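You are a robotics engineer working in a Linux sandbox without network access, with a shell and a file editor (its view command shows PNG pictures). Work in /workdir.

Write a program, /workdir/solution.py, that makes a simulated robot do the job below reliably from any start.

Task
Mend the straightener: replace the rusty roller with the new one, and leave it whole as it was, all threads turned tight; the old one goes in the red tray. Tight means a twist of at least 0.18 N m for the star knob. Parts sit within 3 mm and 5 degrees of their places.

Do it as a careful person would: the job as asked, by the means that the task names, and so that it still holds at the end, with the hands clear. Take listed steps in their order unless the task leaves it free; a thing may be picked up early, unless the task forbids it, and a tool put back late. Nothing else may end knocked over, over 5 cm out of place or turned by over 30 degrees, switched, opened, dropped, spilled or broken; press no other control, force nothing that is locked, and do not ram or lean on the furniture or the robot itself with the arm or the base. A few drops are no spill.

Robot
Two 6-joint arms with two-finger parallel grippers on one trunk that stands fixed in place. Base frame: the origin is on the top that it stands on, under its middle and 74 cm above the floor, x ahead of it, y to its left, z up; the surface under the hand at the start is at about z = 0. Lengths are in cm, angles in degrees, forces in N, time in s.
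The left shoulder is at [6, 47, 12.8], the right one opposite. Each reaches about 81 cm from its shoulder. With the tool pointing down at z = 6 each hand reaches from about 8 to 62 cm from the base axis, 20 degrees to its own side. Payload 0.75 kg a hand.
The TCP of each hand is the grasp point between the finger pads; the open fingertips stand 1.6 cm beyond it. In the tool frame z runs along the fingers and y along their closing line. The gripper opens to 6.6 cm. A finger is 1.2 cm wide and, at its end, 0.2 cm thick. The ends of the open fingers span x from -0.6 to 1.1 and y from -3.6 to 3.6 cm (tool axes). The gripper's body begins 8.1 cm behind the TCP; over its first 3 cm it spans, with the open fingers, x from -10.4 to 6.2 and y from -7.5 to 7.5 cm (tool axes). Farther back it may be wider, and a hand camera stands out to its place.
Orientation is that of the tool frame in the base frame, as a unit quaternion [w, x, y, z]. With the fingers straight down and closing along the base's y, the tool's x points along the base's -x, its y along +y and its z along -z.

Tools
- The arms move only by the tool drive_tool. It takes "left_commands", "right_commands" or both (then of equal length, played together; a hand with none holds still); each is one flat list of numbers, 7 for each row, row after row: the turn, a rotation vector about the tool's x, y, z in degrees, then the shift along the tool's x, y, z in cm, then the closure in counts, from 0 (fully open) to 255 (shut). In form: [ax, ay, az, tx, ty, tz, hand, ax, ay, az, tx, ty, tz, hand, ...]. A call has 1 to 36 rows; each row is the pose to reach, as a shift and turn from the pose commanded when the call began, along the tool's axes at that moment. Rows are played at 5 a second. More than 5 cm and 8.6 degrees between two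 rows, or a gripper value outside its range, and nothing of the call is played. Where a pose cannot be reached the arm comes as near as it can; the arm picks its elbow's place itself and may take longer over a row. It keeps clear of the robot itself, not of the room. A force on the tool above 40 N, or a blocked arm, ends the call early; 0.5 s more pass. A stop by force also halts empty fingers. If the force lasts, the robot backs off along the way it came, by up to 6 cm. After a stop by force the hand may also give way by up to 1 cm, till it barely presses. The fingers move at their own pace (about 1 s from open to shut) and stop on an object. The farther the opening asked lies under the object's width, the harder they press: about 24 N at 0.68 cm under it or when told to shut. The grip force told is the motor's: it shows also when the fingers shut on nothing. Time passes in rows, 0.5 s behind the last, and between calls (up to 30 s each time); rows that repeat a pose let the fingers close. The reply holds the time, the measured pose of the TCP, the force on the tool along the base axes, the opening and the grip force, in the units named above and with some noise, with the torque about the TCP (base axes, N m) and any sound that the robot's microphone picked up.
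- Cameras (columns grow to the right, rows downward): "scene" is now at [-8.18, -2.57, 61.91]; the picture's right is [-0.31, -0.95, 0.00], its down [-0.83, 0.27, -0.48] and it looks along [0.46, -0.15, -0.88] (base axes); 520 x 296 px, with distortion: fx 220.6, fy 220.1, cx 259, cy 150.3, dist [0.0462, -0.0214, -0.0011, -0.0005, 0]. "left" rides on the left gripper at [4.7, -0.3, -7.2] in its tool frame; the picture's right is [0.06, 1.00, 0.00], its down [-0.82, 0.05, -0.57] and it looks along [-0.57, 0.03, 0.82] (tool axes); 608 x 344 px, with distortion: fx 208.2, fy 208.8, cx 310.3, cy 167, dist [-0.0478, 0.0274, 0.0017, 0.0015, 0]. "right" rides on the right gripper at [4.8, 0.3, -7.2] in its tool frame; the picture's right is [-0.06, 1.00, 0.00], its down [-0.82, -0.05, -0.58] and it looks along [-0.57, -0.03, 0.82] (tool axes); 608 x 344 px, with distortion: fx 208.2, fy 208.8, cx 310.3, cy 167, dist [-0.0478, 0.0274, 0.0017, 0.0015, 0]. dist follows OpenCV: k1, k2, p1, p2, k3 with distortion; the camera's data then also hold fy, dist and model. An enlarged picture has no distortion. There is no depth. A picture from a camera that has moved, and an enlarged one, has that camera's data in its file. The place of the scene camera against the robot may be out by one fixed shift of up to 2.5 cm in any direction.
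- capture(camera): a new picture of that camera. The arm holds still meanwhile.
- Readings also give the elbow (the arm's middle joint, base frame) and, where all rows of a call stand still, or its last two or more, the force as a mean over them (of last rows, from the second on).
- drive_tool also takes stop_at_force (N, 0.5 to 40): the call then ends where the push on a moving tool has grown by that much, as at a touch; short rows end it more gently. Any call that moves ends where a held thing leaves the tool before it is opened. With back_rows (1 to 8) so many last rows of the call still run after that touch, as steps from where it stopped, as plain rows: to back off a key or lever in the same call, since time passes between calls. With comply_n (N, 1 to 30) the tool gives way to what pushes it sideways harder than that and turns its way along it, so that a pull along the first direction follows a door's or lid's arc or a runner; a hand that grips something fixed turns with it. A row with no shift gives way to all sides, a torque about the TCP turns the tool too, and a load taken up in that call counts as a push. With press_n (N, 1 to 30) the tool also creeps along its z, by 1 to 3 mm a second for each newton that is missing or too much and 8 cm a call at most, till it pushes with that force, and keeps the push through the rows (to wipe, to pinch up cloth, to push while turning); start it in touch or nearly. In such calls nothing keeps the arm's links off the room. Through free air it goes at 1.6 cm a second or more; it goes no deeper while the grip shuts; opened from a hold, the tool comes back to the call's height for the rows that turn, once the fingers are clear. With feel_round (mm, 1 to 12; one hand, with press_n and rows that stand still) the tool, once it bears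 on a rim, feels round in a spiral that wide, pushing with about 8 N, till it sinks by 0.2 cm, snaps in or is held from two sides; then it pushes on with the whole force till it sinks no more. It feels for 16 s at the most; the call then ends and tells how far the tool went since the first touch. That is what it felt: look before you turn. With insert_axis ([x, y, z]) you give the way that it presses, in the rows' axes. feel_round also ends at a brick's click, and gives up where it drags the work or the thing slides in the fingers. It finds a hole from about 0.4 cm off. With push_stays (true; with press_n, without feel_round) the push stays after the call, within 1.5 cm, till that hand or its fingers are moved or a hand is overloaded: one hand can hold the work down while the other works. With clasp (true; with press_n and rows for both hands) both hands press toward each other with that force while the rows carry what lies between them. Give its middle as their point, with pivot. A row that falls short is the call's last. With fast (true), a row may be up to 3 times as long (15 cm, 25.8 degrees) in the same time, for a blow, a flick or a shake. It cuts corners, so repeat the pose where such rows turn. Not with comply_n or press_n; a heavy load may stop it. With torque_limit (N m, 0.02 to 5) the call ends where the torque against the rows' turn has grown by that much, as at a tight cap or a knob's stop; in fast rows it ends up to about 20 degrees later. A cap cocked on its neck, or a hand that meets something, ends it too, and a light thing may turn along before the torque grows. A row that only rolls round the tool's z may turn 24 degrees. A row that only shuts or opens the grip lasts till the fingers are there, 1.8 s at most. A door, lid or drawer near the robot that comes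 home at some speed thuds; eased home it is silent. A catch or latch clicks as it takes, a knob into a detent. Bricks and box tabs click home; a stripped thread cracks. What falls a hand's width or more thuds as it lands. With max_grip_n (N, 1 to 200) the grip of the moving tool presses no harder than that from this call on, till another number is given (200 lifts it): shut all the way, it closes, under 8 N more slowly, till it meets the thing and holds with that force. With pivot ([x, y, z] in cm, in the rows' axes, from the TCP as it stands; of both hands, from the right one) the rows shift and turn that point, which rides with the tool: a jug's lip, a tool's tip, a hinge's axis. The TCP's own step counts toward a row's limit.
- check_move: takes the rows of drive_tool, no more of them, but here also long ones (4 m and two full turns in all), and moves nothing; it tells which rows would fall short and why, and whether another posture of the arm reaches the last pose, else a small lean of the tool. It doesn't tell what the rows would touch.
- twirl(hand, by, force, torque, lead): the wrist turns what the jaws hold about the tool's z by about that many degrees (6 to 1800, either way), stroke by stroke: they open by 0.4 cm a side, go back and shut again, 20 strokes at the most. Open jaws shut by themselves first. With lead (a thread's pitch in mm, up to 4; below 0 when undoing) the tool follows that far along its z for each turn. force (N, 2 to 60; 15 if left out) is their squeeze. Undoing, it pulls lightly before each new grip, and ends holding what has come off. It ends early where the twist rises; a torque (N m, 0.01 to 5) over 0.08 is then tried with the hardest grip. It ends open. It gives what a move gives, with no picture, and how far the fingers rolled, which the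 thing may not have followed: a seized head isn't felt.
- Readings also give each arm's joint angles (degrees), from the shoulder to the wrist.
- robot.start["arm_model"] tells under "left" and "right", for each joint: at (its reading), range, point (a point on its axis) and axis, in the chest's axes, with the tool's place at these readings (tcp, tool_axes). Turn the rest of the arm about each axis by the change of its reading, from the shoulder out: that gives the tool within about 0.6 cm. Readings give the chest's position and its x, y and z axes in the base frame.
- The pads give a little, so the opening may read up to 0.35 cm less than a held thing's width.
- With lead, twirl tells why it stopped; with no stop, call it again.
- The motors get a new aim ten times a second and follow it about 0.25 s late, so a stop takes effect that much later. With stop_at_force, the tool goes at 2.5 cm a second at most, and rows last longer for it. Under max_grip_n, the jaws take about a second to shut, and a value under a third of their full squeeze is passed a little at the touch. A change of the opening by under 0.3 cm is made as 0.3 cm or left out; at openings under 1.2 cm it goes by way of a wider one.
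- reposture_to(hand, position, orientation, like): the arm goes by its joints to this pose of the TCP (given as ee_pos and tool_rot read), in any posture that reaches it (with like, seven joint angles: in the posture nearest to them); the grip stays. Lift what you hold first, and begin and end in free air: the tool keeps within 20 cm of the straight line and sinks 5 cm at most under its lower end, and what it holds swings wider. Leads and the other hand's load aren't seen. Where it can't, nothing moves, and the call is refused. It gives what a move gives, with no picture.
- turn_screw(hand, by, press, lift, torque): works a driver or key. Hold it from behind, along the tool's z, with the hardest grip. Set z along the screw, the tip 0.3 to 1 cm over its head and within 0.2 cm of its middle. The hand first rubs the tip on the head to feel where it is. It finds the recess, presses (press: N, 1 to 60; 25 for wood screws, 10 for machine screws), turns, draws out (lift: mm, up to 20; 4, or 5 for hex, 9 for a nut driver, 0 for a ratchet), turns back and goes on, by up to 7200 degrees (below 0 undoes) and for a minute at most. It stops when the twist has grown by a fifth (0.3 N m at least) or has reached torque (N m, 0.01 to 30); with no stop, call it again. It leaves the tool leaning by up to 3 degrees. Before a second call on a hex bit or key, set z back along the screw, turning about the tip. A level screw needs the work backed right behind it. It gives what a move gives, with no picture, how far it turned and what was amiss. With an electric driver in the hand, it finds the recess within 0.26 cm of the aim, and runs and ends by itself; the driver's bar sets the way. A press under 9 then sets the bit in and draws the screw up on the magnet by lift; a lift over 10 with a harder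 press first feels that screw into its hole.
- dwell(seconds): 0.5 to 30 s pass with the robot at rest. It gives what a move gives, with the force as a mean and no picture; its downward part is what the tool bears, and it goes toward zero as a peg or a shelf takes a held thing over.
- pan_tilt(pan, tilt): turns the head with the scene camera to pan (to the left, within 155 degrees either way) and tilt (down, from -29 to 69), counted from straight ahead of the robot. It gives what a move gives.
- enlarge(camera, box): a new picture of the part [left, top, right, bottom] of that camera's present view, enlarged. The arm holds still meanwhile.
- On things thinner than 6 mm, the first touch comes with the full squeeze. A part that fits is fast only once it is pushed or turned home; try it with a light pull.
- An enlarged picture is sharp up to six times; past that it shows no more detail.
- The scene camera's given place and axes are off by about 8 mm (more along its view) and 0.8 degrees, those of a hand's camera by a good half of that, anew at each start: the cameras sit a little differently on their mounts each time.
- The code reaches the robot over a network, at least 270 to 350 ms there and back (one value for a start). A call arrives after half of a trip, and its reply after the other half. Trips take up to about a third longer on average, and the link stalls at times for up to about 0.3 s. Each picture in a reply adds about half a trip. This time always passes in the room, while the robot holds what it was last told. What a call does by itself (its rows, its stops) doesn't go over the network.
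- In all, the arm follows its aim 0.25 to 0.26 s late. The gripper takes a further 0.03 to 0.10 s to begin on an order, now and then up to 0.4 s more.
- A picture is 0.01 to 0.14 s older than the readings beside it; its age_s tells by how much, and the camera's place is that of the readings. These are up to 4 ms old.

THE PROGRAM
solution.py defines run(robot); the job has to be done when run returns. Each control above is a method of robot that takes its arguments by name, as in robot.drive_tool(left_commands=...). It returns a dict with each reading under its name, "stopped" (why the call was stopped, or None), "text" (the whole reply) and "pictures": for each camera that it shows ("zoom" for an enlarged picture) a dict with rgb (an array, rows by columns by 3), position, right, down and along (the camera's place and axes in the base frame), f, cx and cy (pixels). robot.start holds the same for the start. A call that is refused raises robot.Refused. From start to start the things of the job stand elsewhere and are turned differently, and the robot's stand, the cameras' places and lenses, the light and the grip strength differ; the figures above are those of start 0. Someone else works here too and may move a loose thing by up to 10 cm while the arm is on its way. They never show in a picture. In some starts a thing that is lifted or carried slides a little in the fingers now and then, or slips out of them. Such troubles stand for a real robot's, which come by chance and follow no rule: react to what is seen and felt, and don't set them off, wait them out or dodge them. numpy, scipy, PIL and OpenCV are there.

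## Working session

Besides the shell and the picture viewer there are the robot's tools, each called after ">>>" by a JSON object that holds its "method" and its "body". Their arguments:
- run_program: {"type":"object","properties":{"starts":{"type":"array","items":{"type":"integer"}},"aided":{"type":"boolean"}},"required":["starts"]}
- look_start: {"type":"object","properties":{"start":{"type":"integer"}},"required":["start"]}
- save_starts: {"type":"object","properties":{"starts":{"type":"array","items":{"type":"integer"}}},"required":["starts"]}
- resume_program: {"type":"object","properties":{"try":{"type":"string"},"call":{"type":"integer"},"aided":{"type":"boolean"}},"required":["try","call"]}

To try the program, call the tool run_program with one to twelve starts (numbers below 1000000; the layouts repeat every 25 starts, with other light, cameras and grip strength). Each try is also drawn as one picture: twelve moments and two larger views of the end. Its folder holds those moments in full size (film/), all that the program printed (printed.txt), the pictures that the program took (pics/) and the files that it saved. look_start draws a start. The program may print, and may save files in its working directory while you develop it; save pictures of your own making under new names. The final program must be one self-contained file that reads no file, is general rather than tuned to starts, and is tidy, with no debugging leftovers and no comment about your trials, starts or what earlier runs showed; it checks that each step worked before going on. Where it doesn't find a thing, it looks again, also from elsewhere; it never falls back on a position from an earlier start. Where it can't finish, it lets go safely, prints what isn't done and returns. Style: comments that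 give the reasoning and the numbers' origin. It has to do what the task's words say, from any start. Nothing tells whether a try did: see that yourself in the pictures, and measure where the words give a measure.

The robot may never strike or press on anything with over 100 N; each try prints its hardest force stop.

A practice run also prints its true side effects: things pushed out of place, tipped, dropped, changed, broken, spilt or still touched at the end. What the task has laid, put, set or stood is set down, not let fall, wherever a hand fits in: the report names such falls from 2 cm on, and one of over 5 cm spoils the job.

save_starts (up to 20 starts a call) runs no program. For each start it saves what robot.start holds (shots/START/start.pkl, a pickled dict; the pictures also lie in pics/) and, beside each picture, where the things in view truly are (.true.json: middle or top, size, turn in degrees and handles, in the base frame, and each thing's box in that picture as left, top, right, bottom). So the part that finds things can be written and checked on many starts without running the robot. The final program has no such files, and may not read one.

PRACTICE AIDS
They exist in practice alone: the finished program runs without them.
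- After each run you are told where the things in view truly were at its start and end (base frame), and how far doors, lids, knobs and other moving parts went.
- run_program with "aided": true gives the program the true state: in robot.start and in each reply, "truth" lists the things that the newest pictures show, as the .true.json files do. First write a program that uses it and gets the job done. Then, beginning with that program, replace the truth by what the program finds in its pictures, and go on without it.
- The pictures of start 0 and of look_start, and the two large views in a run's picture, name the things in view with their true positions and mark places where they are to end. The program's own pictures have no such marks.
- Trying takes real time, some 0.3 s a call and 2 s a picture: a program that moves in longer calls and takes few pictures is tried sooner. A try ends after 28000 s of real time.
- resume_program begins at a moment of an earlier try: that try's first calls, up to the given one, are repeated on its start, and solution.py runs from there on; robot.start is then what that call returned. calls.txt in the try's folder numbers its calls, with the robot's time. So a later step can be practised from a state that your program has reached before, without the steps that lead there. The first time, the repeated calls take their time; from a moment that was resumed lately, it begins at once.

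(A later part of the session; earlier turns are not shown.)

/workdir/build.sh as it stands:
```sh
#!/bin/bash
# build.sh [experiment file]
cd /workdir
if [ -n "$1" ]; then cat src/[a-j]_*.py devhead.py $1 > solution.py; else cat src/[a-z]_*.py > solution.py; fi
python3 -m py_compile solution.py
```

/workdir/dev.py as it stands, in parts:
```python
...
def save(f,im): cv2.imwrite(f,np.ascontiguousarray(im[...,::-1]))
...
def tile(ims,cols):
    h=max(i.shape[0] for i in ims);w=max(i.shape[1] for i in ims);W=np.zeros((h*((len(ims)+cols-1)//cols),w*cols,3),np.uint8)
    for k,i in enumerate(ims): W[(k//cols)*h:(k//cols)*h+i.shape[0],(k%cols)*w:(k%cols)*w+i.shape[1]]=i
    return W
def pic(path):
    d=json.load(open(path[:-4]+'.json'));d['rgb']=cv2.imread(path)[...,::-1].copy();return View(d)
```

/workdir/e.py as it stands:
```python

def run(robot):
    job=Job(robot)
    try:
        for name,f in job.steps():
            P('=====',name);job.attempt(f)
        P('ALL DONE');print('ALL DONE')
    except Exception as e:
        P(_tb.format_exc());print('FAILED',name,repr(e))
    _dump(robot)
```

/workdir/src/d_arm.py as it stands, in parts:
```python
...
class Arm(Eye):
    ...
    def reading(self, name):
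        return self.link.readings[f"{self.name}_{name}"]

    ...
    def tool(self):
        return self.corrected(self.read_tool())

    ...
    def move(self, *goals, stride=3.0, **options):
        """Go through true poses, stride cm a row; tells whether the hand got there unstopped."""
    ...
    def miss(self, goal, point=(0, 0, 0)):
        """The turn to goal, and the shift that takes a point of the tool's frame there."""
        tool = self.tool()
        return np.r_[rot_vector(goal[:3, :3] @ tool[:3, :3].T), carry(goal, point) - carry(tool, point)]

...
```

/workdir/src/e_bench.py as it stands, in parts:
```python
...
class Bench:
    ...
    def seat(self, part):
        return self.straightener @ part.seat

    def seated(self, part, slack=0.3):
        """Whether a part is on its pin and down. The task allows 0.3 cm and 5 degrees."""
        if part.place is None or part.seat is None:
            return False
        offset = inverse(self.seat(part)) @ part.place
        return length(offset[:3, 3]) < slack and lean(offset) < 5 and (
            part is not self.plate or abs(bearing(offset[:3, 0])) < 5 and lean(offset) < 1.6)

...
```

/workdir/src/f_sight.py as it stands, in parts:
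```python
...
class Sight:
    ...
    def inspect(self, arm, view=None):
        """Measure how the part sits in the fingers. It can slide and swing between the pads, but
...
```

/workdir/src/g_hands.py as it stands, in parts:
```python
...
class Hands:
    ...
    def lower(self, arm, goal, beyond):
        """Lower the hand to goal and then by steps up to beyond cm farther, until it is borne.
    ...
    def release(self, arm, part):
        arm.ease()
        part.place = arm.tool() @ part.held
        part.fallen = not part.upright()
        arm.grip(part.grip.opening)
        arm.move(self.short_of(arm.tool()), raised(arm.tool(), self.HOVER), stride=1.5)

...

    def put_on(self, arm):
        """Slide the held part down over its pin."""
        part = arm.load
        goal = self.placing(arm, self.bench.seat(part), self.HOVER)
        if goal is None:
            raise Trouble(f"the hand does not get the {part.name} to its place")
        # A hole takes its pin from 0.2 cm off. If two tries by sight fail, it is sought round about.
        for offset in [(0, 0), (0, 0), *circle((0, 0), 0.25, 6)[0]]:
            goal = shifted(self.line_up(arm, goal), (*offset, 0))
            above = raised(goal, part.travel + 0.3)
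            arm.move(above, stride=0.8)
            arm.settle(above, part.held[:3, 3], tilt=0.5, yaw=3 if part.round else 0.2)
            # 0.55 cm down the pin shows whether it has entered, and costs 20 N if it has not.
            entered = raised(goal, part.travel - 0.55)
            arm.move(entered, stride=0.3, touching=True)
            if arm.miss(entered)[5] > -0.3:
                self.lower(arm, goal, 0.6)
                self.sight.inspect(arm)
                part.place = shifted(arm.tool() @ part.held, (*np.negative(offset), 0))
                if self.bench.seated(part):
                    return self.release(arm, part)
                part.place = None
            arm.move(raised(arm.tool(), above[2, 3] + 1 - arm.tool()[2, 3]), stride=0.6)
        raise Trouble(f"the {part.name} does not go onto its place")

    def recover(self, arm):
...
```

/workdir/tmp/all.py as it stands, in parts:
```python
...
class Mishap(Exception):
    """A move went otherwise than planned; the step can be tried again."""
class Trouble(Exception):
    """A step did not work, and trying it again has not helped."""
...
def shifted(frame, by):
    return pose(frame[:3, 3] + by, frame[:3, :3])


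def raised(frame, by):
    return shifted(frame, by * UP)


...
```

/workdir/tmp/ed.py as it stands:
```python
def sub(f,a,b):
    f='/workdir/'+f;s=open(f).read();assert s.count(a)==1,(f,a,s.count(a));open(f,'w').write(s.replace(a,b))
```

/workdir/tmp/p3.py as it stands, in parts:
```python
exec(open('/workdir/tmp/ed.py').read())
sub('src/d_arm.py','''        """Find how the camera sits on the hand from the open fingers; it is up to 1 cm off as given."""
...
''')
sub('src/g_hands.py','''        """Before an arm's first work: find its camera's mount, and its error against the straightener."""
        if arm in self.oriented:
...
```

>>> {"method": "run_program", "body": {"starts": [118,119,120,121,122,123,124,125]}}

```text
start 118: the program ran to its end; ended at 970 s after 504 calls; force stops 0; side effects: none; picture: runs/024_start118/film.png
truly, at the start (base frame, cm): roller middle [12.1, -2.8, 3.4], turned -90.0 degrees; new roller middle [25.3, -19.1, 1.0], turned -164.0 degrees; roller middle [12.1, -17.2, 3.4], turned -90.0 degrees; bridge plate middle [14.1, -10.0, 6.8], turned -90.0 degrees; star knob middle [15.9, 2.5, 7.1], turned -90.0 degrees; star knob middle [15.9, -22.5, 7.1], turned -90.0 degrees; rusty roller middle [12.1, -10.0, 3.4], turned -90.0 degrees; red tray top [15.0, 21.0, 0.4], turned -90.0 degrees; leaflet middle [43.2, -18.4, 13.3], turned -81.0 degrees; red tray middle [15.0, 21.0, 1.8], turned -90.0 degrees
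truly, at the end (base frame, cm): roller middle [12.1, -2.8, 3.4], turned -90.0 degrees; new roller middle [12.1, -10.0, 3.4], turned -135.0 degrees; roller middle [12.1, -17.2, 3.4], turned -90.0 degrees; bridge plate middle [14.1, -10.0, 6.8], turned -90.0 degrees; star knob middle [15.9, 2.5, 7.1], turned -98.0 degrees; star knob middle [15.9, -22.5, 7.1], turned -31.0 degrees; rusty roller middle [15.3, 23.8, 1.4], turned -1.0 degrees; red tray top [15.0, 21.4, 0.4], turned -91.0 degrees; leaflet middle [43.2, -18.4, 13.3], turned -81.0 degrees; red tray middle [15.0, 21.4, 1.8], turned -91.0 degrees
The straightener is mended, and the rusty roller lies in the red tray.

start 119: the program ran to its end; ended at 953 s after 466 calls; force stops 0; side effects: none; picture: runs/024_start119/film.png
truly, at the start (base frame, cm): roller middle [12.1, -2.8, 3.4], turned -90.0 degrees; new roller middle [1.3, -24.2, 1.0], turned 125.0 degrees; roller middle [12.1, -17.2, 3.4], turned -90.0 degrees; bridge plate middle [14.1, -10.0, 6.8], turned -90.0 degrees; star knob middle [15.9, 2.5, 7.1], turned -90.0 degrees; star knob middle [15.9, -22.5, 7.1], turned -90.0 degrees; rusty roller middle [12.1, -10.0, 3.4], turned -90.0 degrees; red tray top [15.0, 21.0, 0.4], turned -90.0 degrees; leaflet middle [38.8, -5.3, 13.3], turned -96.0 degrees; red tray middle [15.0, 21.0, 1.8], turned -90.0 degrees
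truly, at the end (base frame, cm): roller middle [12.1, -2.8, 3.4], turned -90.0 degrees; brass collar middle [12.1, -2.8, 4.9], turned -90.0 degrees; new roller middle [12.1, -10.0, 3.4], turned 167.0 degrees; roller middle [12.1, -17.2, 3.4], turned -90.0 degrees; bridge plate middle [14.1, -10.0, 6.8], turned -90.0 degrees; star knob middle [15.9, 2.5, 7.1], turned -29.0 degrees; star knob middle [15.9, -22.5, 7.1], turned -121.0 degrees; rusty roller middle [15.1, 21.4, 1.4], turned 1.0 degrees; red tray top [15.0, 21.0, 0.4], turned -90.0 degrees; red tray middle [15.0, 21.0, 1.8], turned -90.0 degrees; leaflet middle [38.8, -5.3, 13.3], turned -96.0 degrees
The straightener is mended, and the rusty roller lies in the red tray.

start 120: the program ran to its end; ended at 980 s after 486 calls; force stops 0; side effects: none; picture: runs/024_start120/film.png
truly, at the start (base frame, cm): roller middle [12.1, 2.2, 3.4], turned -90.0 degrees; new roller middle [1.3, -11.2, 1.0], turned -3.0 degrees; roller middle [12.1, -12.2, 3.4], turned -90.0 degrees; bridge plate middle [14.1, -5.0, 6.8], turned -90.0 degrees; star knob middle [15.9, 7.5, 7.1], turned -90.0 degrees; star knob middle [15.9, -17.5, 7.1], turned -90.0 degrees; rusty roller middle [12.1, -5.0, 3.4], turned -90.0 degrees; red tray top [15.0, 26.0, 0.4], turned -90.0 degrees; leaflet middle [36.0, -7.7, 13.3], turned -95.0 degrees; red tray middle [15.0, 26.0, 1.8], turned -90.0 degrees
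truly, at the end (base frame, cm): roller middle [12.1, 2.2, 3.4], turned -90.0 degrees; new roller middle [12.1, -5.0, 3.4], turned -153.0 degrees; roller middle [12.1, -12.2, 3.4], turned -90.0 degrees; bridge plate middle [14.1, -5.0, 6.8], turned -90.0 degrees; star knob middle [15.9, 7.5, 7.1], turned -26.0 degrees; star knob middle [15.9, -17.5, 7.1], turned -15.0 degrees; rusty roller middle [14.9, 26.1, 1.4], turned -6.0 degrees; red tray top [15.1, 25.9, 0.4], turned -90.0 degrees; red tray middle [15.1, 25.9, 1.8], turned -90.0 degrees; leaflet middle [36.0, -7.7, 13.3], turned -95.0 degrees
Trying again: the bridge plate slipped out of the fingers.
The straightener is mended, and the rusty roller lies in the red tray.

start 121: the program ran to its end; ended at 1046 s after 589 calls; force stops 0; side effects: none; picture: runs/024_start121/film.png
truly, at the start (base frame, cm): roller middle [12.1, -2.8, 3.4], turned -90.0 degrees; new roller middle [-3.9, -35.2, 1.0], turned -165.0 degrees; roller middle [12.1, -17.2, 3.4], turned -90.0 degrees; bridge plate middle [14.1, -10.0, 6.8], turned -90.0 degrees; star knob middle [15.9, 2.5, 7.1], turned -90.0 degrees; star knob middle [15.9, -22.5, 7.1], turned -90.0 degrees; rusty roller middle [12.1, -10.0, 3.4], turned -90.0 degrees; red tray top [15.0, 21.0, 0.4], turned -90.0 degrees
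truly, at the end (base frame, cm): roller middle [12.1, -2.8, 3.4], turned -90.0 degrees; new roller middle [12.1, -10.0, 3.4], turned -45.0 degrees; roller middle [12.1, -17.2, 3.4], turned -90.0 degrees; bridge plate middle [14.1, -10.0, 6.8], turned -90.0 degrees; star knob middle [15.9, 2.5, 7.1], turned -38.0 degrees; star knob middle [15.9, -22.5, 7.1], turned -32.0 degrees; rusty roller middle [15.4, 21.5, 1.4], turned 2.0 degrees; red tray top [15.0, 21.0, 0.4], turned -90.0 degrees; red tray middle [15.0, 21.0, 1.8], turned -90.0 degrees
Trying again: the new roller sits askew in the fingers.
The straightener is mended, and the rusty roller lies in the red tray.

start 122: the program ran to its end; ended at 980 s after 506 calls; force stops 0; side effects: none; picture: runs/024_start122/film.png
truly, at the start (base frame, cm): roller middle [12.1, 2.2, 3.4], turned -90.0 degrees; new roller middle [22.9, -8.8, 1.0], turned -51.0 degrees; roller middle [12.1, -12.2, 3.4], turned -90.0 degrees; bridge plate middle [14.1, -5.0, 6.8], turned -90.0 degrees; star knob middle [15.9, 7.5, 7.1], turned -90.0 degrees; star knob middle [15.9, -17.5, 7.1], turned -90.0 degrees; rusty roller middle [12.1, -5.0, 3.4], turned -90.0 degrees; red tray top [15.0, 26.0, 0.4], turned -90.0 degrees; leaflet middle [37.4, -1.4, 13.3], turned -91.0 degrees; red tray middle [15.0, 26.0, 1.8], turned -90.0 degrees
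truly, at the end (base frame, cm): roller middle [12.1, 2.2, 3.4], turned -90.0 degrees; roller middle [15.9, -1.4, 3.4], turned -90.0 degrees; new roller middle [12.1, -5.0, 3.4], turned -141.0 degrees; roller middle [15.9, -8.6, 3.4], turned -90.0 degrees; roller middle [12.1, -12.2, 3.4], turned -90.0 degrees; bridge plate middle [14.1, -5.1, 6.8], turned -90.0 degrees; star knob middle [15.9, 7.5, 7.1], turned -33.0 degrees; star knob middle [15.9, -17.5, 7.1], turned -18.0 degrees; rusty roller middle [16.0, 26.5, 1.4], turned 1.0 degrees; red tray top [15.0, 26.0, 0.4], turned -90.0 degrees; red tray middle [15.0, 26.0, 1.8], turned -90.0 degrees
The straightener is mended, and the rusty roller lies in the red tray.

start 123: the program ran to its end; ended at 962 s after 496 calls; force stops 0; side effects: none; picture: runs/024_start123/film.png
truly, at the start (base frame, cm): roller middle [12.1, -2.8, 3.4], turned -90.0 degrees; new roller middle [1.0, -22.5, 1.0], turned -63.0 degrees; roller middle [12.1, -17.2, 3.4], turned -90.0 degrees; bridge plate middle [14.1, -10.0, 6.8], turned -90.0 degrees; star knob middle [15.9, 2.5, 7.1], turned -90.0 degrees; star knob middle [15.9, -22.5, 7.1], turned -90.0 degrees; rusty roller middle [12.1, -10.0, 3.4], turned -90.0 degrees; red tray top [15.0, 21.0, 0.4], turned -90.0 degrees; leaflet middle [42.9, -10.9, 13.3], turned -103.0 degrees; red tray middle [15.0, 21.0, 1.8], turned -90.0 degrees
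truly, at the end (base frame, cm): roller middle [12.1, -2.8, 3.4], turned -90.0 degrees; new roller middle [12.1, -10.0, 3.4], turned -78.0 degrees; roller middle [12.1, -17.2, 3.4], turned -90.0 degrees; bridge plate middle [14.1, -10.0, 6.8], turned -90.0 degrees; star knob middle [15.9, 2.5, 7.1], turned -86.0 degrees; star knob middle [15.9, -22.5, 7.1], turned -23.0 degrees; rusty roller middle [15.5, 21.7, 1.4], turned 2.0 degrees; red tray top [15.0, 21.0, 0.4], turned -90.0 degrees; red tray middle [15.0, 21.0, 1.8], turned -90.0 degrees; leaflet middle [42.9, -10.9, 13.3], turned -103.0 degrees
The straightener is mended, and the rusty roller lies in the red tray.

start 124: the program ran to its end; ended at 924 s after 513 calls; force stops 0; side effects: none; picture: runs/024_start124/film.png
truly, at the start (base frame, cm): roller middle [12.1, 2.2, 3.4], turned -90.0 degrees; new roller middle [26.2, -11.0, 1.0], turned 97.0 degrees; roller middle [12.1, -12.2, 3.4], turned -90.0 degrees; bridge plate middle [14.1, -5.0, 6.8], turned -90.0 degrees; star knob middle [15.9, 7.5, 7.1], turned -90.0 degrees; star knob middle [15.9, -17.5, 7.1], turned -90.0 degrees; rusty roller middle [12.1, -5.0, 3.4], turned -90.0 degrees; red tray top [15.0, 26.0, 0.4], turned -90.0 degrees; leaflet middle [43.9, -10.4, 13.3], turned -81.0 degrees; red tray middle [15.0, 26.0, 1.8], turned -90.0 degrees
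truly, at the end (base frame, cm): roller middle [12.1, 2.2, 3.4], turned -90.0 degrees; brass collar middle [12.1, 2.2, 4.9], turned -90.0 degrees; new roller middle [12.1, -5.0, 3.4], turned 128.0 degrees; roller middle [12.1, -12.2, 3.4], turned -90.0 degrees; bridge plate middle [14.1, -5.0, 6.8], turned -90.0 degrees; star knob middle [15.9, 7.5, 7.1], turned -27.0 degrees; star knob middle [15.9, -17.5, 7.1], turned 103.0 degrees; rusty roller middle [15.2, 26.1, 1.4], turned 0.0 degrees; red tray top [15.0, 26.0, 0.4], turned -90.0 degrees; red tray middle [15.0, 26.0, 1.8], turned -90.0 degrees; leaflet middle [43.9, -10.4, 13.3], turned -81.0 degrees
The straightener is mended, and the rusty roller lies in the red tray.

start 125: the program ran to its end; ended at 919 s after 456 calls; force stops 0; side effects: none; picture: runs/024_start125/film.png
truly, at the start (base frame, cm): roller middle [12.1, -2.8, 3.4], turned -90.0 degrees; new roller middle [3.5, -20.9, 1.0], turned -82.0 degrees; roller middle [12.1, -17.2, 3.4], turned -90.0 degrees; bridge plate middle [14.1, -10.0, 6.8], turned -90.0 degrees; star knob middle [15.9, 2.5, 7.1], turned -90.0 degrees; star knob middle [15.9, -22.5, 7.1], turned -90.0 degrees; rusty roller middle [12.1, -10.0, 3.4], turned -90.0 degrees; red tray top [15.0, 21.0, 0.4], turned -90.0 degrees; red tray middle [15.0, 21.0, 1.8], turned -90.0 degrees
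truly, at the end (base frame, cm): roller middle [12.1, -2.8, 3.4], turned -90.0 degrees; new roller middle [12.1, -10.0, 3.4], turned -140.0 degrees; roller middle [12.1, -17.2, 3.4], turned -90.0 degrees; bridge plate middle [14.1, -10.1, 6.8], turned -90.0 degrees; star knob middle [15.9, 2.5, 7.1], turned 57.0 degrees; star knob middle [15.9, -22.5, 7.1], turned -36.0 degrees; rusty roller middle [15.7, 21.7, 1.4], turned 3.0 degrees; red tray top [15.1, 21.5, 0.4], turned -89.0 degrees; red tray middle [15.1, 21.5, 1.8], turned -89.0 degrees
Trying again: the second star knob slipped out of the fingers.
The straightener is mended, and the rusty roller lies in the red tray.
```

View /workdir/runs/024_start121/film.png

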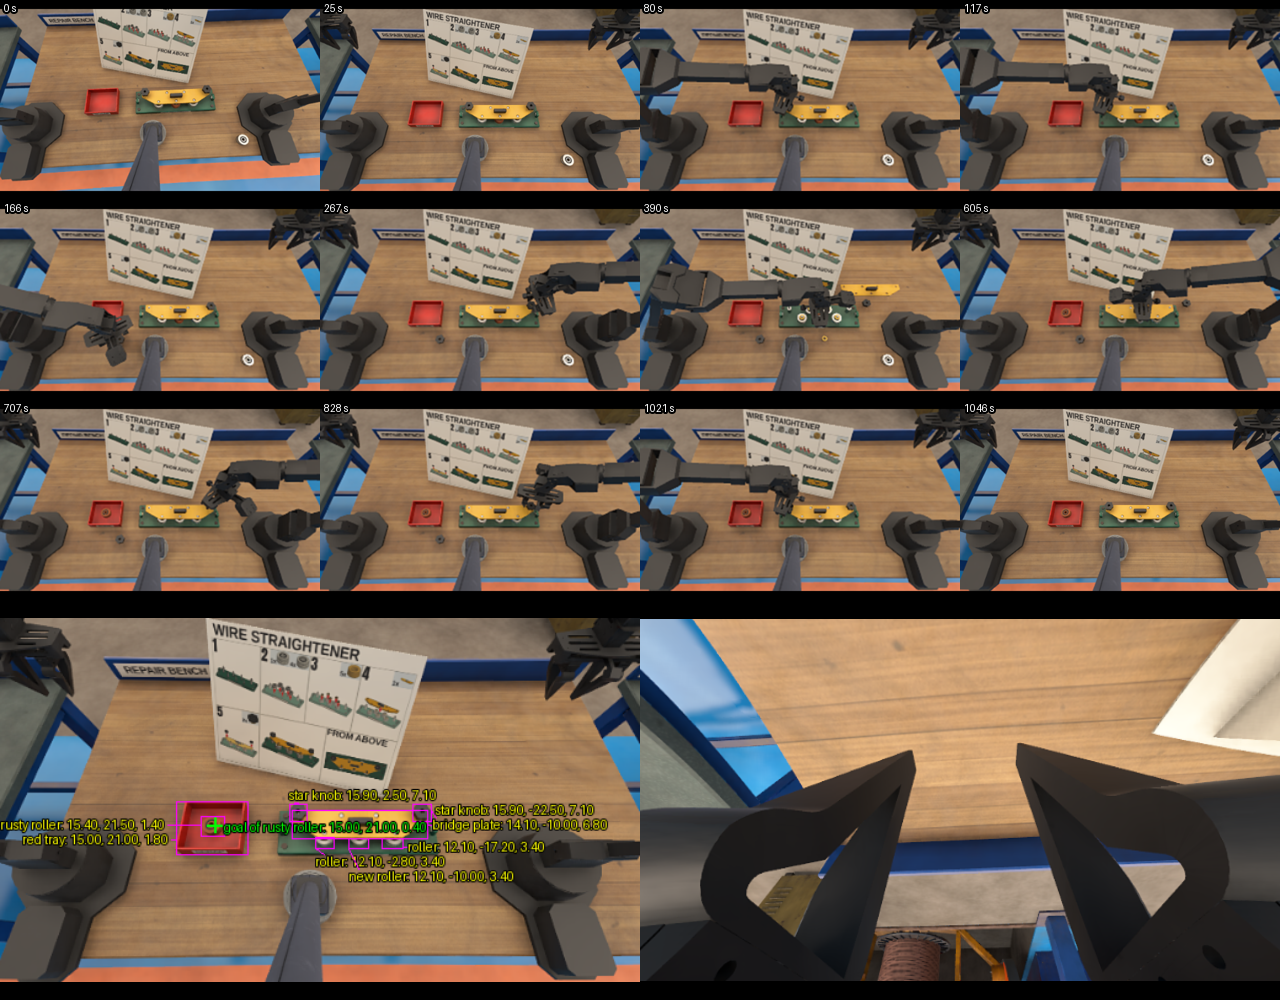

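```bash
cd /workdir && ls runs/024_start121/pics/*.png | xargs -n1 basename | sed 's/.png//' | tr '\n' ' '; grep -h 'tighten' runs/02[12]_start*/trace.txt | cut -c1-120; grep -h -B1 'tighten True' runs/02[12]_start*/trace.txt | grep roll | sed 's/.*M\[/M[/'
```

```text
000_left 000_right 000_scene 002_scene 003_zoom 004_right 005_zoom 010_right 011_zoom 012_right 015_scene 016_scene 017_zoom 018_left 019_zoom 022_left 023_zoom 024_left 027_left 028_zoom 102_zoom 111_left 112_zoom 116_right 117_zoom 174_zoom 182_right 183_zoom 185_right 199_right 206_right 208_right 210_right 211_zoom 220_zoom 229_right 230_zoom 235_left 236_zoom 246_zoom 249_left 255_left 256_zoom 259_right 260_zoom 266_zoom 268_right 269_zoom 277_right 278_zoom 280_right 281_zoom 291_zoom 293_right 294_zoom 309_zoom 314_right 315_zoom 317_right 318_zoom 322_zoom 324_right 325_zoom 334_zoom 338_right 339_zoom 341_right 347_right 350_right 365_right 379_right 382_right 388_right 402_right 405_right 419_right 422_right 436_right 440_right 447_right 451_right 453_right 454_zoom 460_zoom 462_right 463_zoom 537_right 538_zoom 539_zoom 540_zoom 544_left 545_zoom 560_zoom 562_left 563_zoom 633_left 634_zoom 637_scene 638_zoom 640_scene 641_zoom 642_zoom [406 750s] tighten True undone 216.0 friction 0.13
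[482 921s] tighten True undone 216.0 friction 0.12
[373 736s] tighten True undone 216.0 friction 0.11
[464 921s] tighten True undone -84.0 friction 0.08
[395 745s] tighten True undone 216.0 friction 0.09
[465 915s] tighten True undone 216.0 friction 0.13
M[-0.23  0.    0.43] w3.4
M[-0.06 -0.07  0.41] w3.43
M[ 0.14 -0.12  0.39] w3.41
M[-0.1   0.06  0.45] w3.33
M[ 0.09 -0.11  0.37] w3.3
M[ 0.07 -0.1   0.46] w3.38
```

```bash
cd /workdir && ./build.sh e.py && for d in runs/02[34]_start*; do echo -n "$(basename $d): "; ls $d/pics/*.png | xargs -n1 basename | sed 's/.png//; s/.*_//' | tr '\n' ' ' | grep -o '\(right \)\{4,\}' | awk '{printf "%d ", NF}'; echo; done
```

```text
023_start112: 5 8 
023_start113: 5 6 
023_start114: 5 6 
023_start115: 5 7 
023_start116: 5 6 
023_start117: 5 6 
024_start118: 5 6 
024_start119: 5 6 
024_start120: 5 7 
024_start121: 5 16 
024_start122: 5 15 
024_start123: 5 8 
024_start124: 5 13 
024_start125: 5 6 
```

>>> {"method": "run_program", "body": {"starts": [121], "aided": true}}

```text
start 121: the program ran to its end; ended at 998 s after 558 calls; force stops 0; side effects: none; picture: runs/025_start121/film.png
truly, at the start (base frame, cm): roller middle [12.1, -2.8, 3.4], turned -90.0 degrees; new roller middle [-3.9, -35.2, 1.0], turned -165.0 degrees; roller middle [12.1, -17.2, 3.4], turned -90.0 degrees; bridge plate middle [14.1, -10.0, 6.8], turned -90.0 degrees; star knob middle [15.9, 2.5, 7.1], turned -90.0 degrees; star knob middle [15.9, -22.5, 7.1], turned -90.0 degrees; rusty roller middle [12.1, -10.0, 3.4], turned -90.0 degrees; red tray top [15.0, 21.0, 0.4], turned -90.0 degrees
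truly, at the end (base frame, cm): roller middle [12.1, -2.8, 3.4], turned -90.0 degrees; brass collar middle [12.1, -2.8, 4.9], turned -90.0 degrees; new roller middle [12.1, -10.0, 3.4], turned -91.0 degrees; roller middle [12.1, -17.2, 3.4], turned -90.0 degrees; bridge plate middle [14.1, -10.0, 6.8], turned -90.0 degrees; star knob middle [15.9, 2.5, 7.1], turned -24.0 degrees; star knob middle [15.9, -22.5, 7.1], turned -31.0 degrees; rusty roller middle [15.6, 20.8, 1.4], turned 1.0 degrees; red tray top [15.0, 21.0, 0.4], turned -90.0 degrees; red tray middle [15.0, 21.0, 1.8], turned -90.0 degrees
ALL DONE
```

```bash
cd /workdir && awk '/===== put back the bridge/{f=1} /===== screw on the first/{f=0} f' runs/025_start121/trace.txt | grep -v 'follow\|lower' | sed 's/bridge plate //; s/ M\[.*//' | cut -c1-230
```

```text
[291 522s] ===== put back the bridge plate
[293 530s] orient right False turn[0.87 1.36 1.3 ] shift[0.   0.   0.19]
[293 530s] spot right True [ 31.89 -35.82   0.25] r[ 0.36 -0.07 -0.36] rel [ 17.89 -26.15   0.25] r[ 0.36 -0.07 -0.57] true [([32.0, -35.9, 1.3], -91.0, 0)]
[295 535s] settle miss[ 0.01 -0.06  0.12 -0.04 -0.    0.1 ] [ 31.93 -35.47   2.6 ] h89.5 lean[-0.06 -0.01] F[-5.1 -3.4  0.9]
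[296 537s] clasp [ 31.97 -35.43   2.63] h89.5 lean[-0.06 -0.01] F[-4.5 -2.6 -0.4]
[298 538s] inspect True held [ 0.35 -0.01  2.37] axis[0.48 0.06] yaw-90.1 rel [ 17.72 -26.22   1.32] r[ 0.22  0.4  -0.58] true [([31.9, -35.9, 2.4], -91.0, 0)]
[300 548s] inspect True held [ 0.39 -0.    2.36] axis[ 0.5  -0.02] yaw-90.1 rel [ 0.25 -0.08  8.01] r[-0.92 -0.79 -0.34] true [([14.4, -9.9, 9.2], -90.0, 1)]
[311 560s] settle miss[ 0.03 -0.11 -0.45 -0.03 -0.    0.05] [13.93 -9.32  9.51] h-269.5 lean[-0.09 -0.54] F[ 0.8  2.6 -0.6]
[312 562s]   touch True miss[-0.29  0.21  0.04 -0.   -0.03 -0.35] [13.9  -9.29  9.06] h-270.0 lean[ 0.23 -0.21] F[ 0.4 -1.7  5.9]
[315 564s] inspect True held [ 0.38 -0.01  2.38] axis[0.56 0.13] yaw-90.1 rel [-0.    0.1   8.53] r[-0.06 -0.28 -0.05] true [([14.1, -9.8, 9.8], -90.0, 1)]
[326 577s] settle miss[-0.01  0.04  0.38  0.06  0.01 -0.04] [13.83 -9.34  9.62] h89.7 lean[-0.09 -0.55] F[ 2.2  4.6 -1. ]
[327 578s]   touch True miss[-0.42  0.28  0.38 -0.02 -0.05 -0.4 ] [13.91 -9.28  9.13] h89.7 lean[ 0.15 -0.14] F[-0.9 -0.7  2. ]
[330 581s] inspect True held [ 0.37 -0.01  2.39] axis[0.51 0.27] yaw-90.1 rel [0.04 0.03 8.53] r[ 0.05 -0.42 -0.41] true [([14.1, -9.9, 9.8], -90.0, 1)]
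[341 594s] settle miss[ 0.19  0.01 -0.07  0.06  0.2   0.24] [14.05 -9.41  9.35] h-269.8 lean[-0.25 -0.7 ] F[ 0.1  2.2 -0.4]
[342 595s]   touch True miss[ 0.27 -0.07 -0.15  0.08  0.22  0.09] [14.03 -9.43  8.65] h-269.7 lean[-0.33 -0.78] F[-0.3 -0.3 -0.4]
[343 597s]    touch True miss[ 0.11 -0.4  -0.15  0.09  0.18 -0.32] [14.02 -9.39  8.21] h-269.7 lean[-0.66 -0.62] F[-1.7 -4.7  7.6]
[344 597s] inspect True held [ 0.38 -0.01  2.36] axis[0.81 0.31] yaw-90.0 rel [ 0.11 -0.06  5.85] r[0.19 0.35 0.05] true [([14.2, -10.0, 7.0], -90.0, 0)]
[347 600s] inspect True held [ 0.37 -0.01  2.37] axis[0.72 0.23] yaw-90.1 rel [0.18 0.11 8.5 ] r[0.02 0.35 0.06] true [([14.3, -9.8, 9.7], -90.0, 0)]
[358 612s] settle miss[ 0.23 -0.09  0.18  0.09  0.1   0.05] [13.81 -9.17  9.52] h90.0 lean[-0.33 -0.95] F[ 1.3  6.7 -2.9]
[359 614s]   touch True miss[ 0.14 -0.18  0.1  -0.04  0.21 -0.39] [13.94 -9.29  9.11] h-270.0 lean[-0.41 -0.87] F[-1.2 -2.4  6.5]
[362 617s] inspect True held [ 0.36 -0.02  2.38] axis[1.01 0.35] yaw-90.0 rel [0.06 0.23 8.47] r[ 0.31 -0.1  -0.16] true [([14.1, -9.7, 9.7], -90.0, 0)]
[364 620s] settle miss[ 0.19 -0.06 -0.01  0.02  0.04  0.11] [13.66 -9.24  9.47] h-269.8 lean[-0.4 -1.2] F[-0.5 -6.5 -3. ]
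[365 622s]   touch True miss[-0.38  0.02  0.    0.03 -0.12 -0.47] [13.65 -9.08  9.2 ] h-269.8 lean[-0.33 -0.63] F[ 0.1 -0.6 14.9]
[368 625s] inspect True held [ 0.37 -0.03  2.36] axis[0.9  1.01] yaw-89.8 rel [-0.24  0.11  8.45] r[-0.22 -0.68 -0.06] true [([13.9, -9.9, 9.7], -90.0, 1)]
[377 635s] settle miss[-0.1  -0.13  0.16 -0.01 -0.01  0.07] [13.71 -9.44  9.48] h-269.8 lean[-1.14 -0.8 ] F[ 1.3  7.5 -3.3]
[378 636s]   touch True miss[-0.36  0.26  0.16 -0.19 -0.02 -0.16] [13.89 -9.43  8.86] h-269.8 lean[-0.74 -0.55] F[1.6 0.6 0.8]
[379 638s]    touch True miss[-0.52  0.26  0.09 -0.18 -0.06 -0.17] [13.88 -9.39  8.02] h-269.7 lean[-0.74 -0.39] F[1.  1.  1.3]
[380 639s]    touch True miss[-0.52  0.43  0.16 -0.17 -0.05 -0.37] [13.87 -9.4   7.92] h-269.8 lean[-0.58 -0.38] F[ 0.9  2.6 10. ]
[381 639s] inspect True held [ 0.38 -0.02  2.35] axis[0.52 0.72] yaw-90.0 rel [-0.03 -0.06  5.57] r[ 0.14 -0.14 -0.05] true [([14.0, -10.0, 6.8], -90.0, 0)]
[384 644s] release at [13.88 -9.79  5.57] r[ 0.14 -0.14  0.16]
[385 644s] orient right True turn[1.47 0.81 1.27] shift[-0.18 -0.21  0.33]
[385 644s] spot right True [13.86 -9.83  5.56] r[ 0.28 -0.81  0.19] rel [-0.04 -0.09  5.56] r[ 0.28 -0.81 -0.02] true [([14.0, -10.0, 6.7], -90.0, 1)]
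```

```bash
cd /workdir && export OMP_NUM_THREADS=1 OPENBLAS_NUM_THREADS=1 && cat > tmp/p4.py <<'E'
exec(open('/workdir/tmp/ed.py').read())
sub('src/g_hands.py','''    def put_on(self, arm):
''','''    def enters(self, arm, top):
        """Press the held part below top, the hand's pose when it meets its pin; tells whether it sinks.
        That takes 10 to 20 N where the pin's chamfer has to draw the hand aside."""
        for depth in (0.55, 0.85):
            arm.move(raised(top, -depth), stride=0.3, touching=True)
            if arm.miss(top)[5] > 0.25:
                return True
            if arm.reading("contact_force")[2] > 12:
                break
        return False

    def put_on(self, arm):
''')
sub('src/g_hands.py','''            # 0.55 cm down the pin shows whether it has entered, and costs 20 N if it has not.
            entered = raised(goal, part.travel - 0.55)
            arm.move(entered, stride=0.3, touching=True)
            if arm.miss(entered)[5] > -0.3:
                self.lower(arm, goal, 0.6)
                self.sight.inspect(arm)
                part.place = shifted(arm.tool() @ part.held, (*np.negative(offset), 0))
                if self.bench.seated(part):
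                    return self.release(arm, part)
                part.place = None
            arm.move(raised(arm.tool(), above[2, 3] + 1 - arm.tool()[2, 3]), stride=0.6)
        raise Trouble(f"the {part.name} does not go onto its place")
''','''            if self.enters(arm, raised(goal, part.travel)):
                self.lower(arm, goal, 0.6)
                self.sight.inspect(arm)
                # Within 0.5 cm of its seat a part is past all pins' tops, and only the hand binds it.
                if (arm.tool() @ part.held)[2, 3] < self.bench.seat(part)[2, 3] + 0.5:
                    return self.release(arm, part)
            arm.move(raised(arm.tool(), above[2, 3] + 1 - arm.tool()[2, 3]), stride=0.6)
        raise Mishap(f"the {part.name} does not go onto its place")
''')
E
python3 tmp/p4.py && cat > tmp/k3.py <<'E'
exec(open('/workdir/dev.py').read())
d='runs/024_start121/pics/'
save('tmp/o2.png',tile([cv2.resize(pic(d+x+'.png').rgb,(456,258)) for x in('260_zoom','266_zoom','269_zoom','294_zoom')],4))
E
python3 tmp/k3.py; grep -h 'inspect new' runs/025_start121/trace.txt | cut -c1-200
```

```text
[246 454s] inspect new roller True held [-0.2  -0.02  1.82] axis[23.17  0.8 ] yaw-75.9 rel [-18.17 -24.76   1.22] r[ 3.84 -0.24 -0.55] true [([-3.9, -35.1, 2.4], -165.0, 0)]
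[249 461s] inspect new roller True held [-0.25 -0.02  1.76] axis[24.86  0.91] yaw-76.0 rel [-2.1  -0.23  7.21] r[ 1.06  2.45 74.37] true [([12.2, -10.3, 8.2], -91.0, 4)]
[262 476s] inspect new roller True held [-0.21 -0.01  1.79] axis[25.76  0.58] yaw-76.4 rel [-1.99 -0.06  2.38] r[ 0.44  0.7  73.59] true [([12.1, -10.0, 3.4], -91.0, 2)]
```

View /workdir/tmp/o2.png

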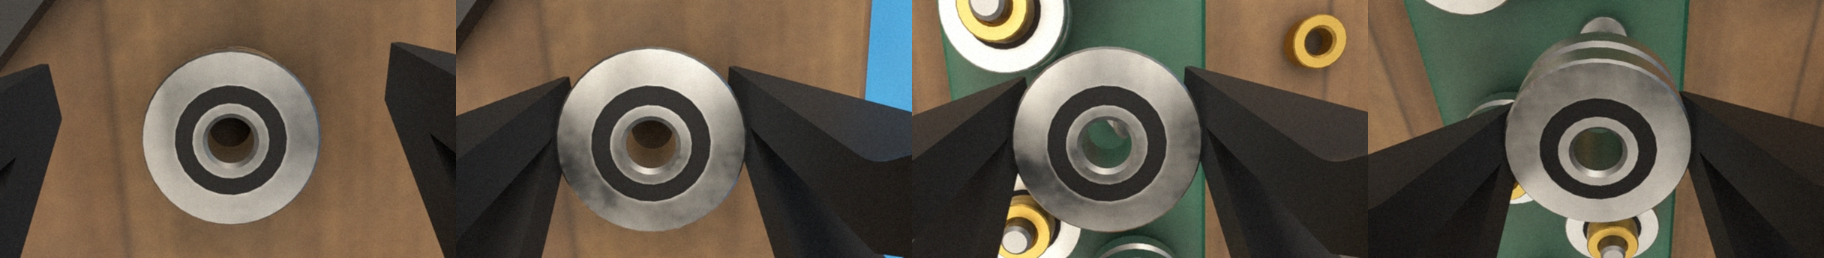

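```bash
cd /workdir && ls && cat build.sh && diff <(cat old/final_B.py) <(./build.sh >/dev/null 2>&1; cat solution.py)
```

```text
__pycache__
build.sh
cases
dev.py
devhead.py
drop.py
e.py
e2.py
e3.py
layouts.txt
neg
old
pics
runs
sheet.py
shots
solution.py
src
start0
tmp
#!/bin/bash
# build.sh [experiment file]
cd /workdir
if [ -n "$1" ]; then cat src/[a-j]_*.py devhead.py $1 > solution.py; else cat src/[a-z]_*.py > solution.py; fi
python3 -m py_compile solution.py
1672a1673,1683
>     def enters(self, arm, top):
>         """Press the held part below top, the hand's pose when it meets its pin; tells whether it sinks.
>         That takes 10 to 20 N where the pin's chamfer has to draw the hand aside."""
>         for depth in (0.55, 0.85):
>             arm.move(raised(top, -depth), stride=0.3, touching=True)
>             if arm.miss(top)[5] > 0.25:
>                 return True
>             if arm.reading("contact_force")[2] > 12:
>                 break
>         return False
> 
1685,1688c1696
<             # 0.55 cm down the pin shows whether it has entered, and costs 20 N if it has not.
<             entered = raised(goal, part.travel - 0.55)
<             arm.move(entered, stride=0.3, touching=True)
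<             if arm.miss(entered)[5] > -0.3:
---
>             if self.enters(arm, raised(goal, part.travel)):
1691,1692c1699,1700
<                 part.place = shifted(arm.tool() @ part.held, (*np.negative(offset), 0))
<                 if self.bench.seated(part):
---
>                 # Within 0.5 cm of its seat a part is past all pins' tops, and only the hand binds it.
>                 if (arm.tool() @ part.held)[2, 3] < self.bench.seat(part)[2, 3] + 0.5:
1694d1701
<                 part.place = None
1696c1703
<         raise Trouble(f"the {part.name} does not go onto its place")
---
>         raise Mishap(f"the {part.name} does not go onto its place")
```

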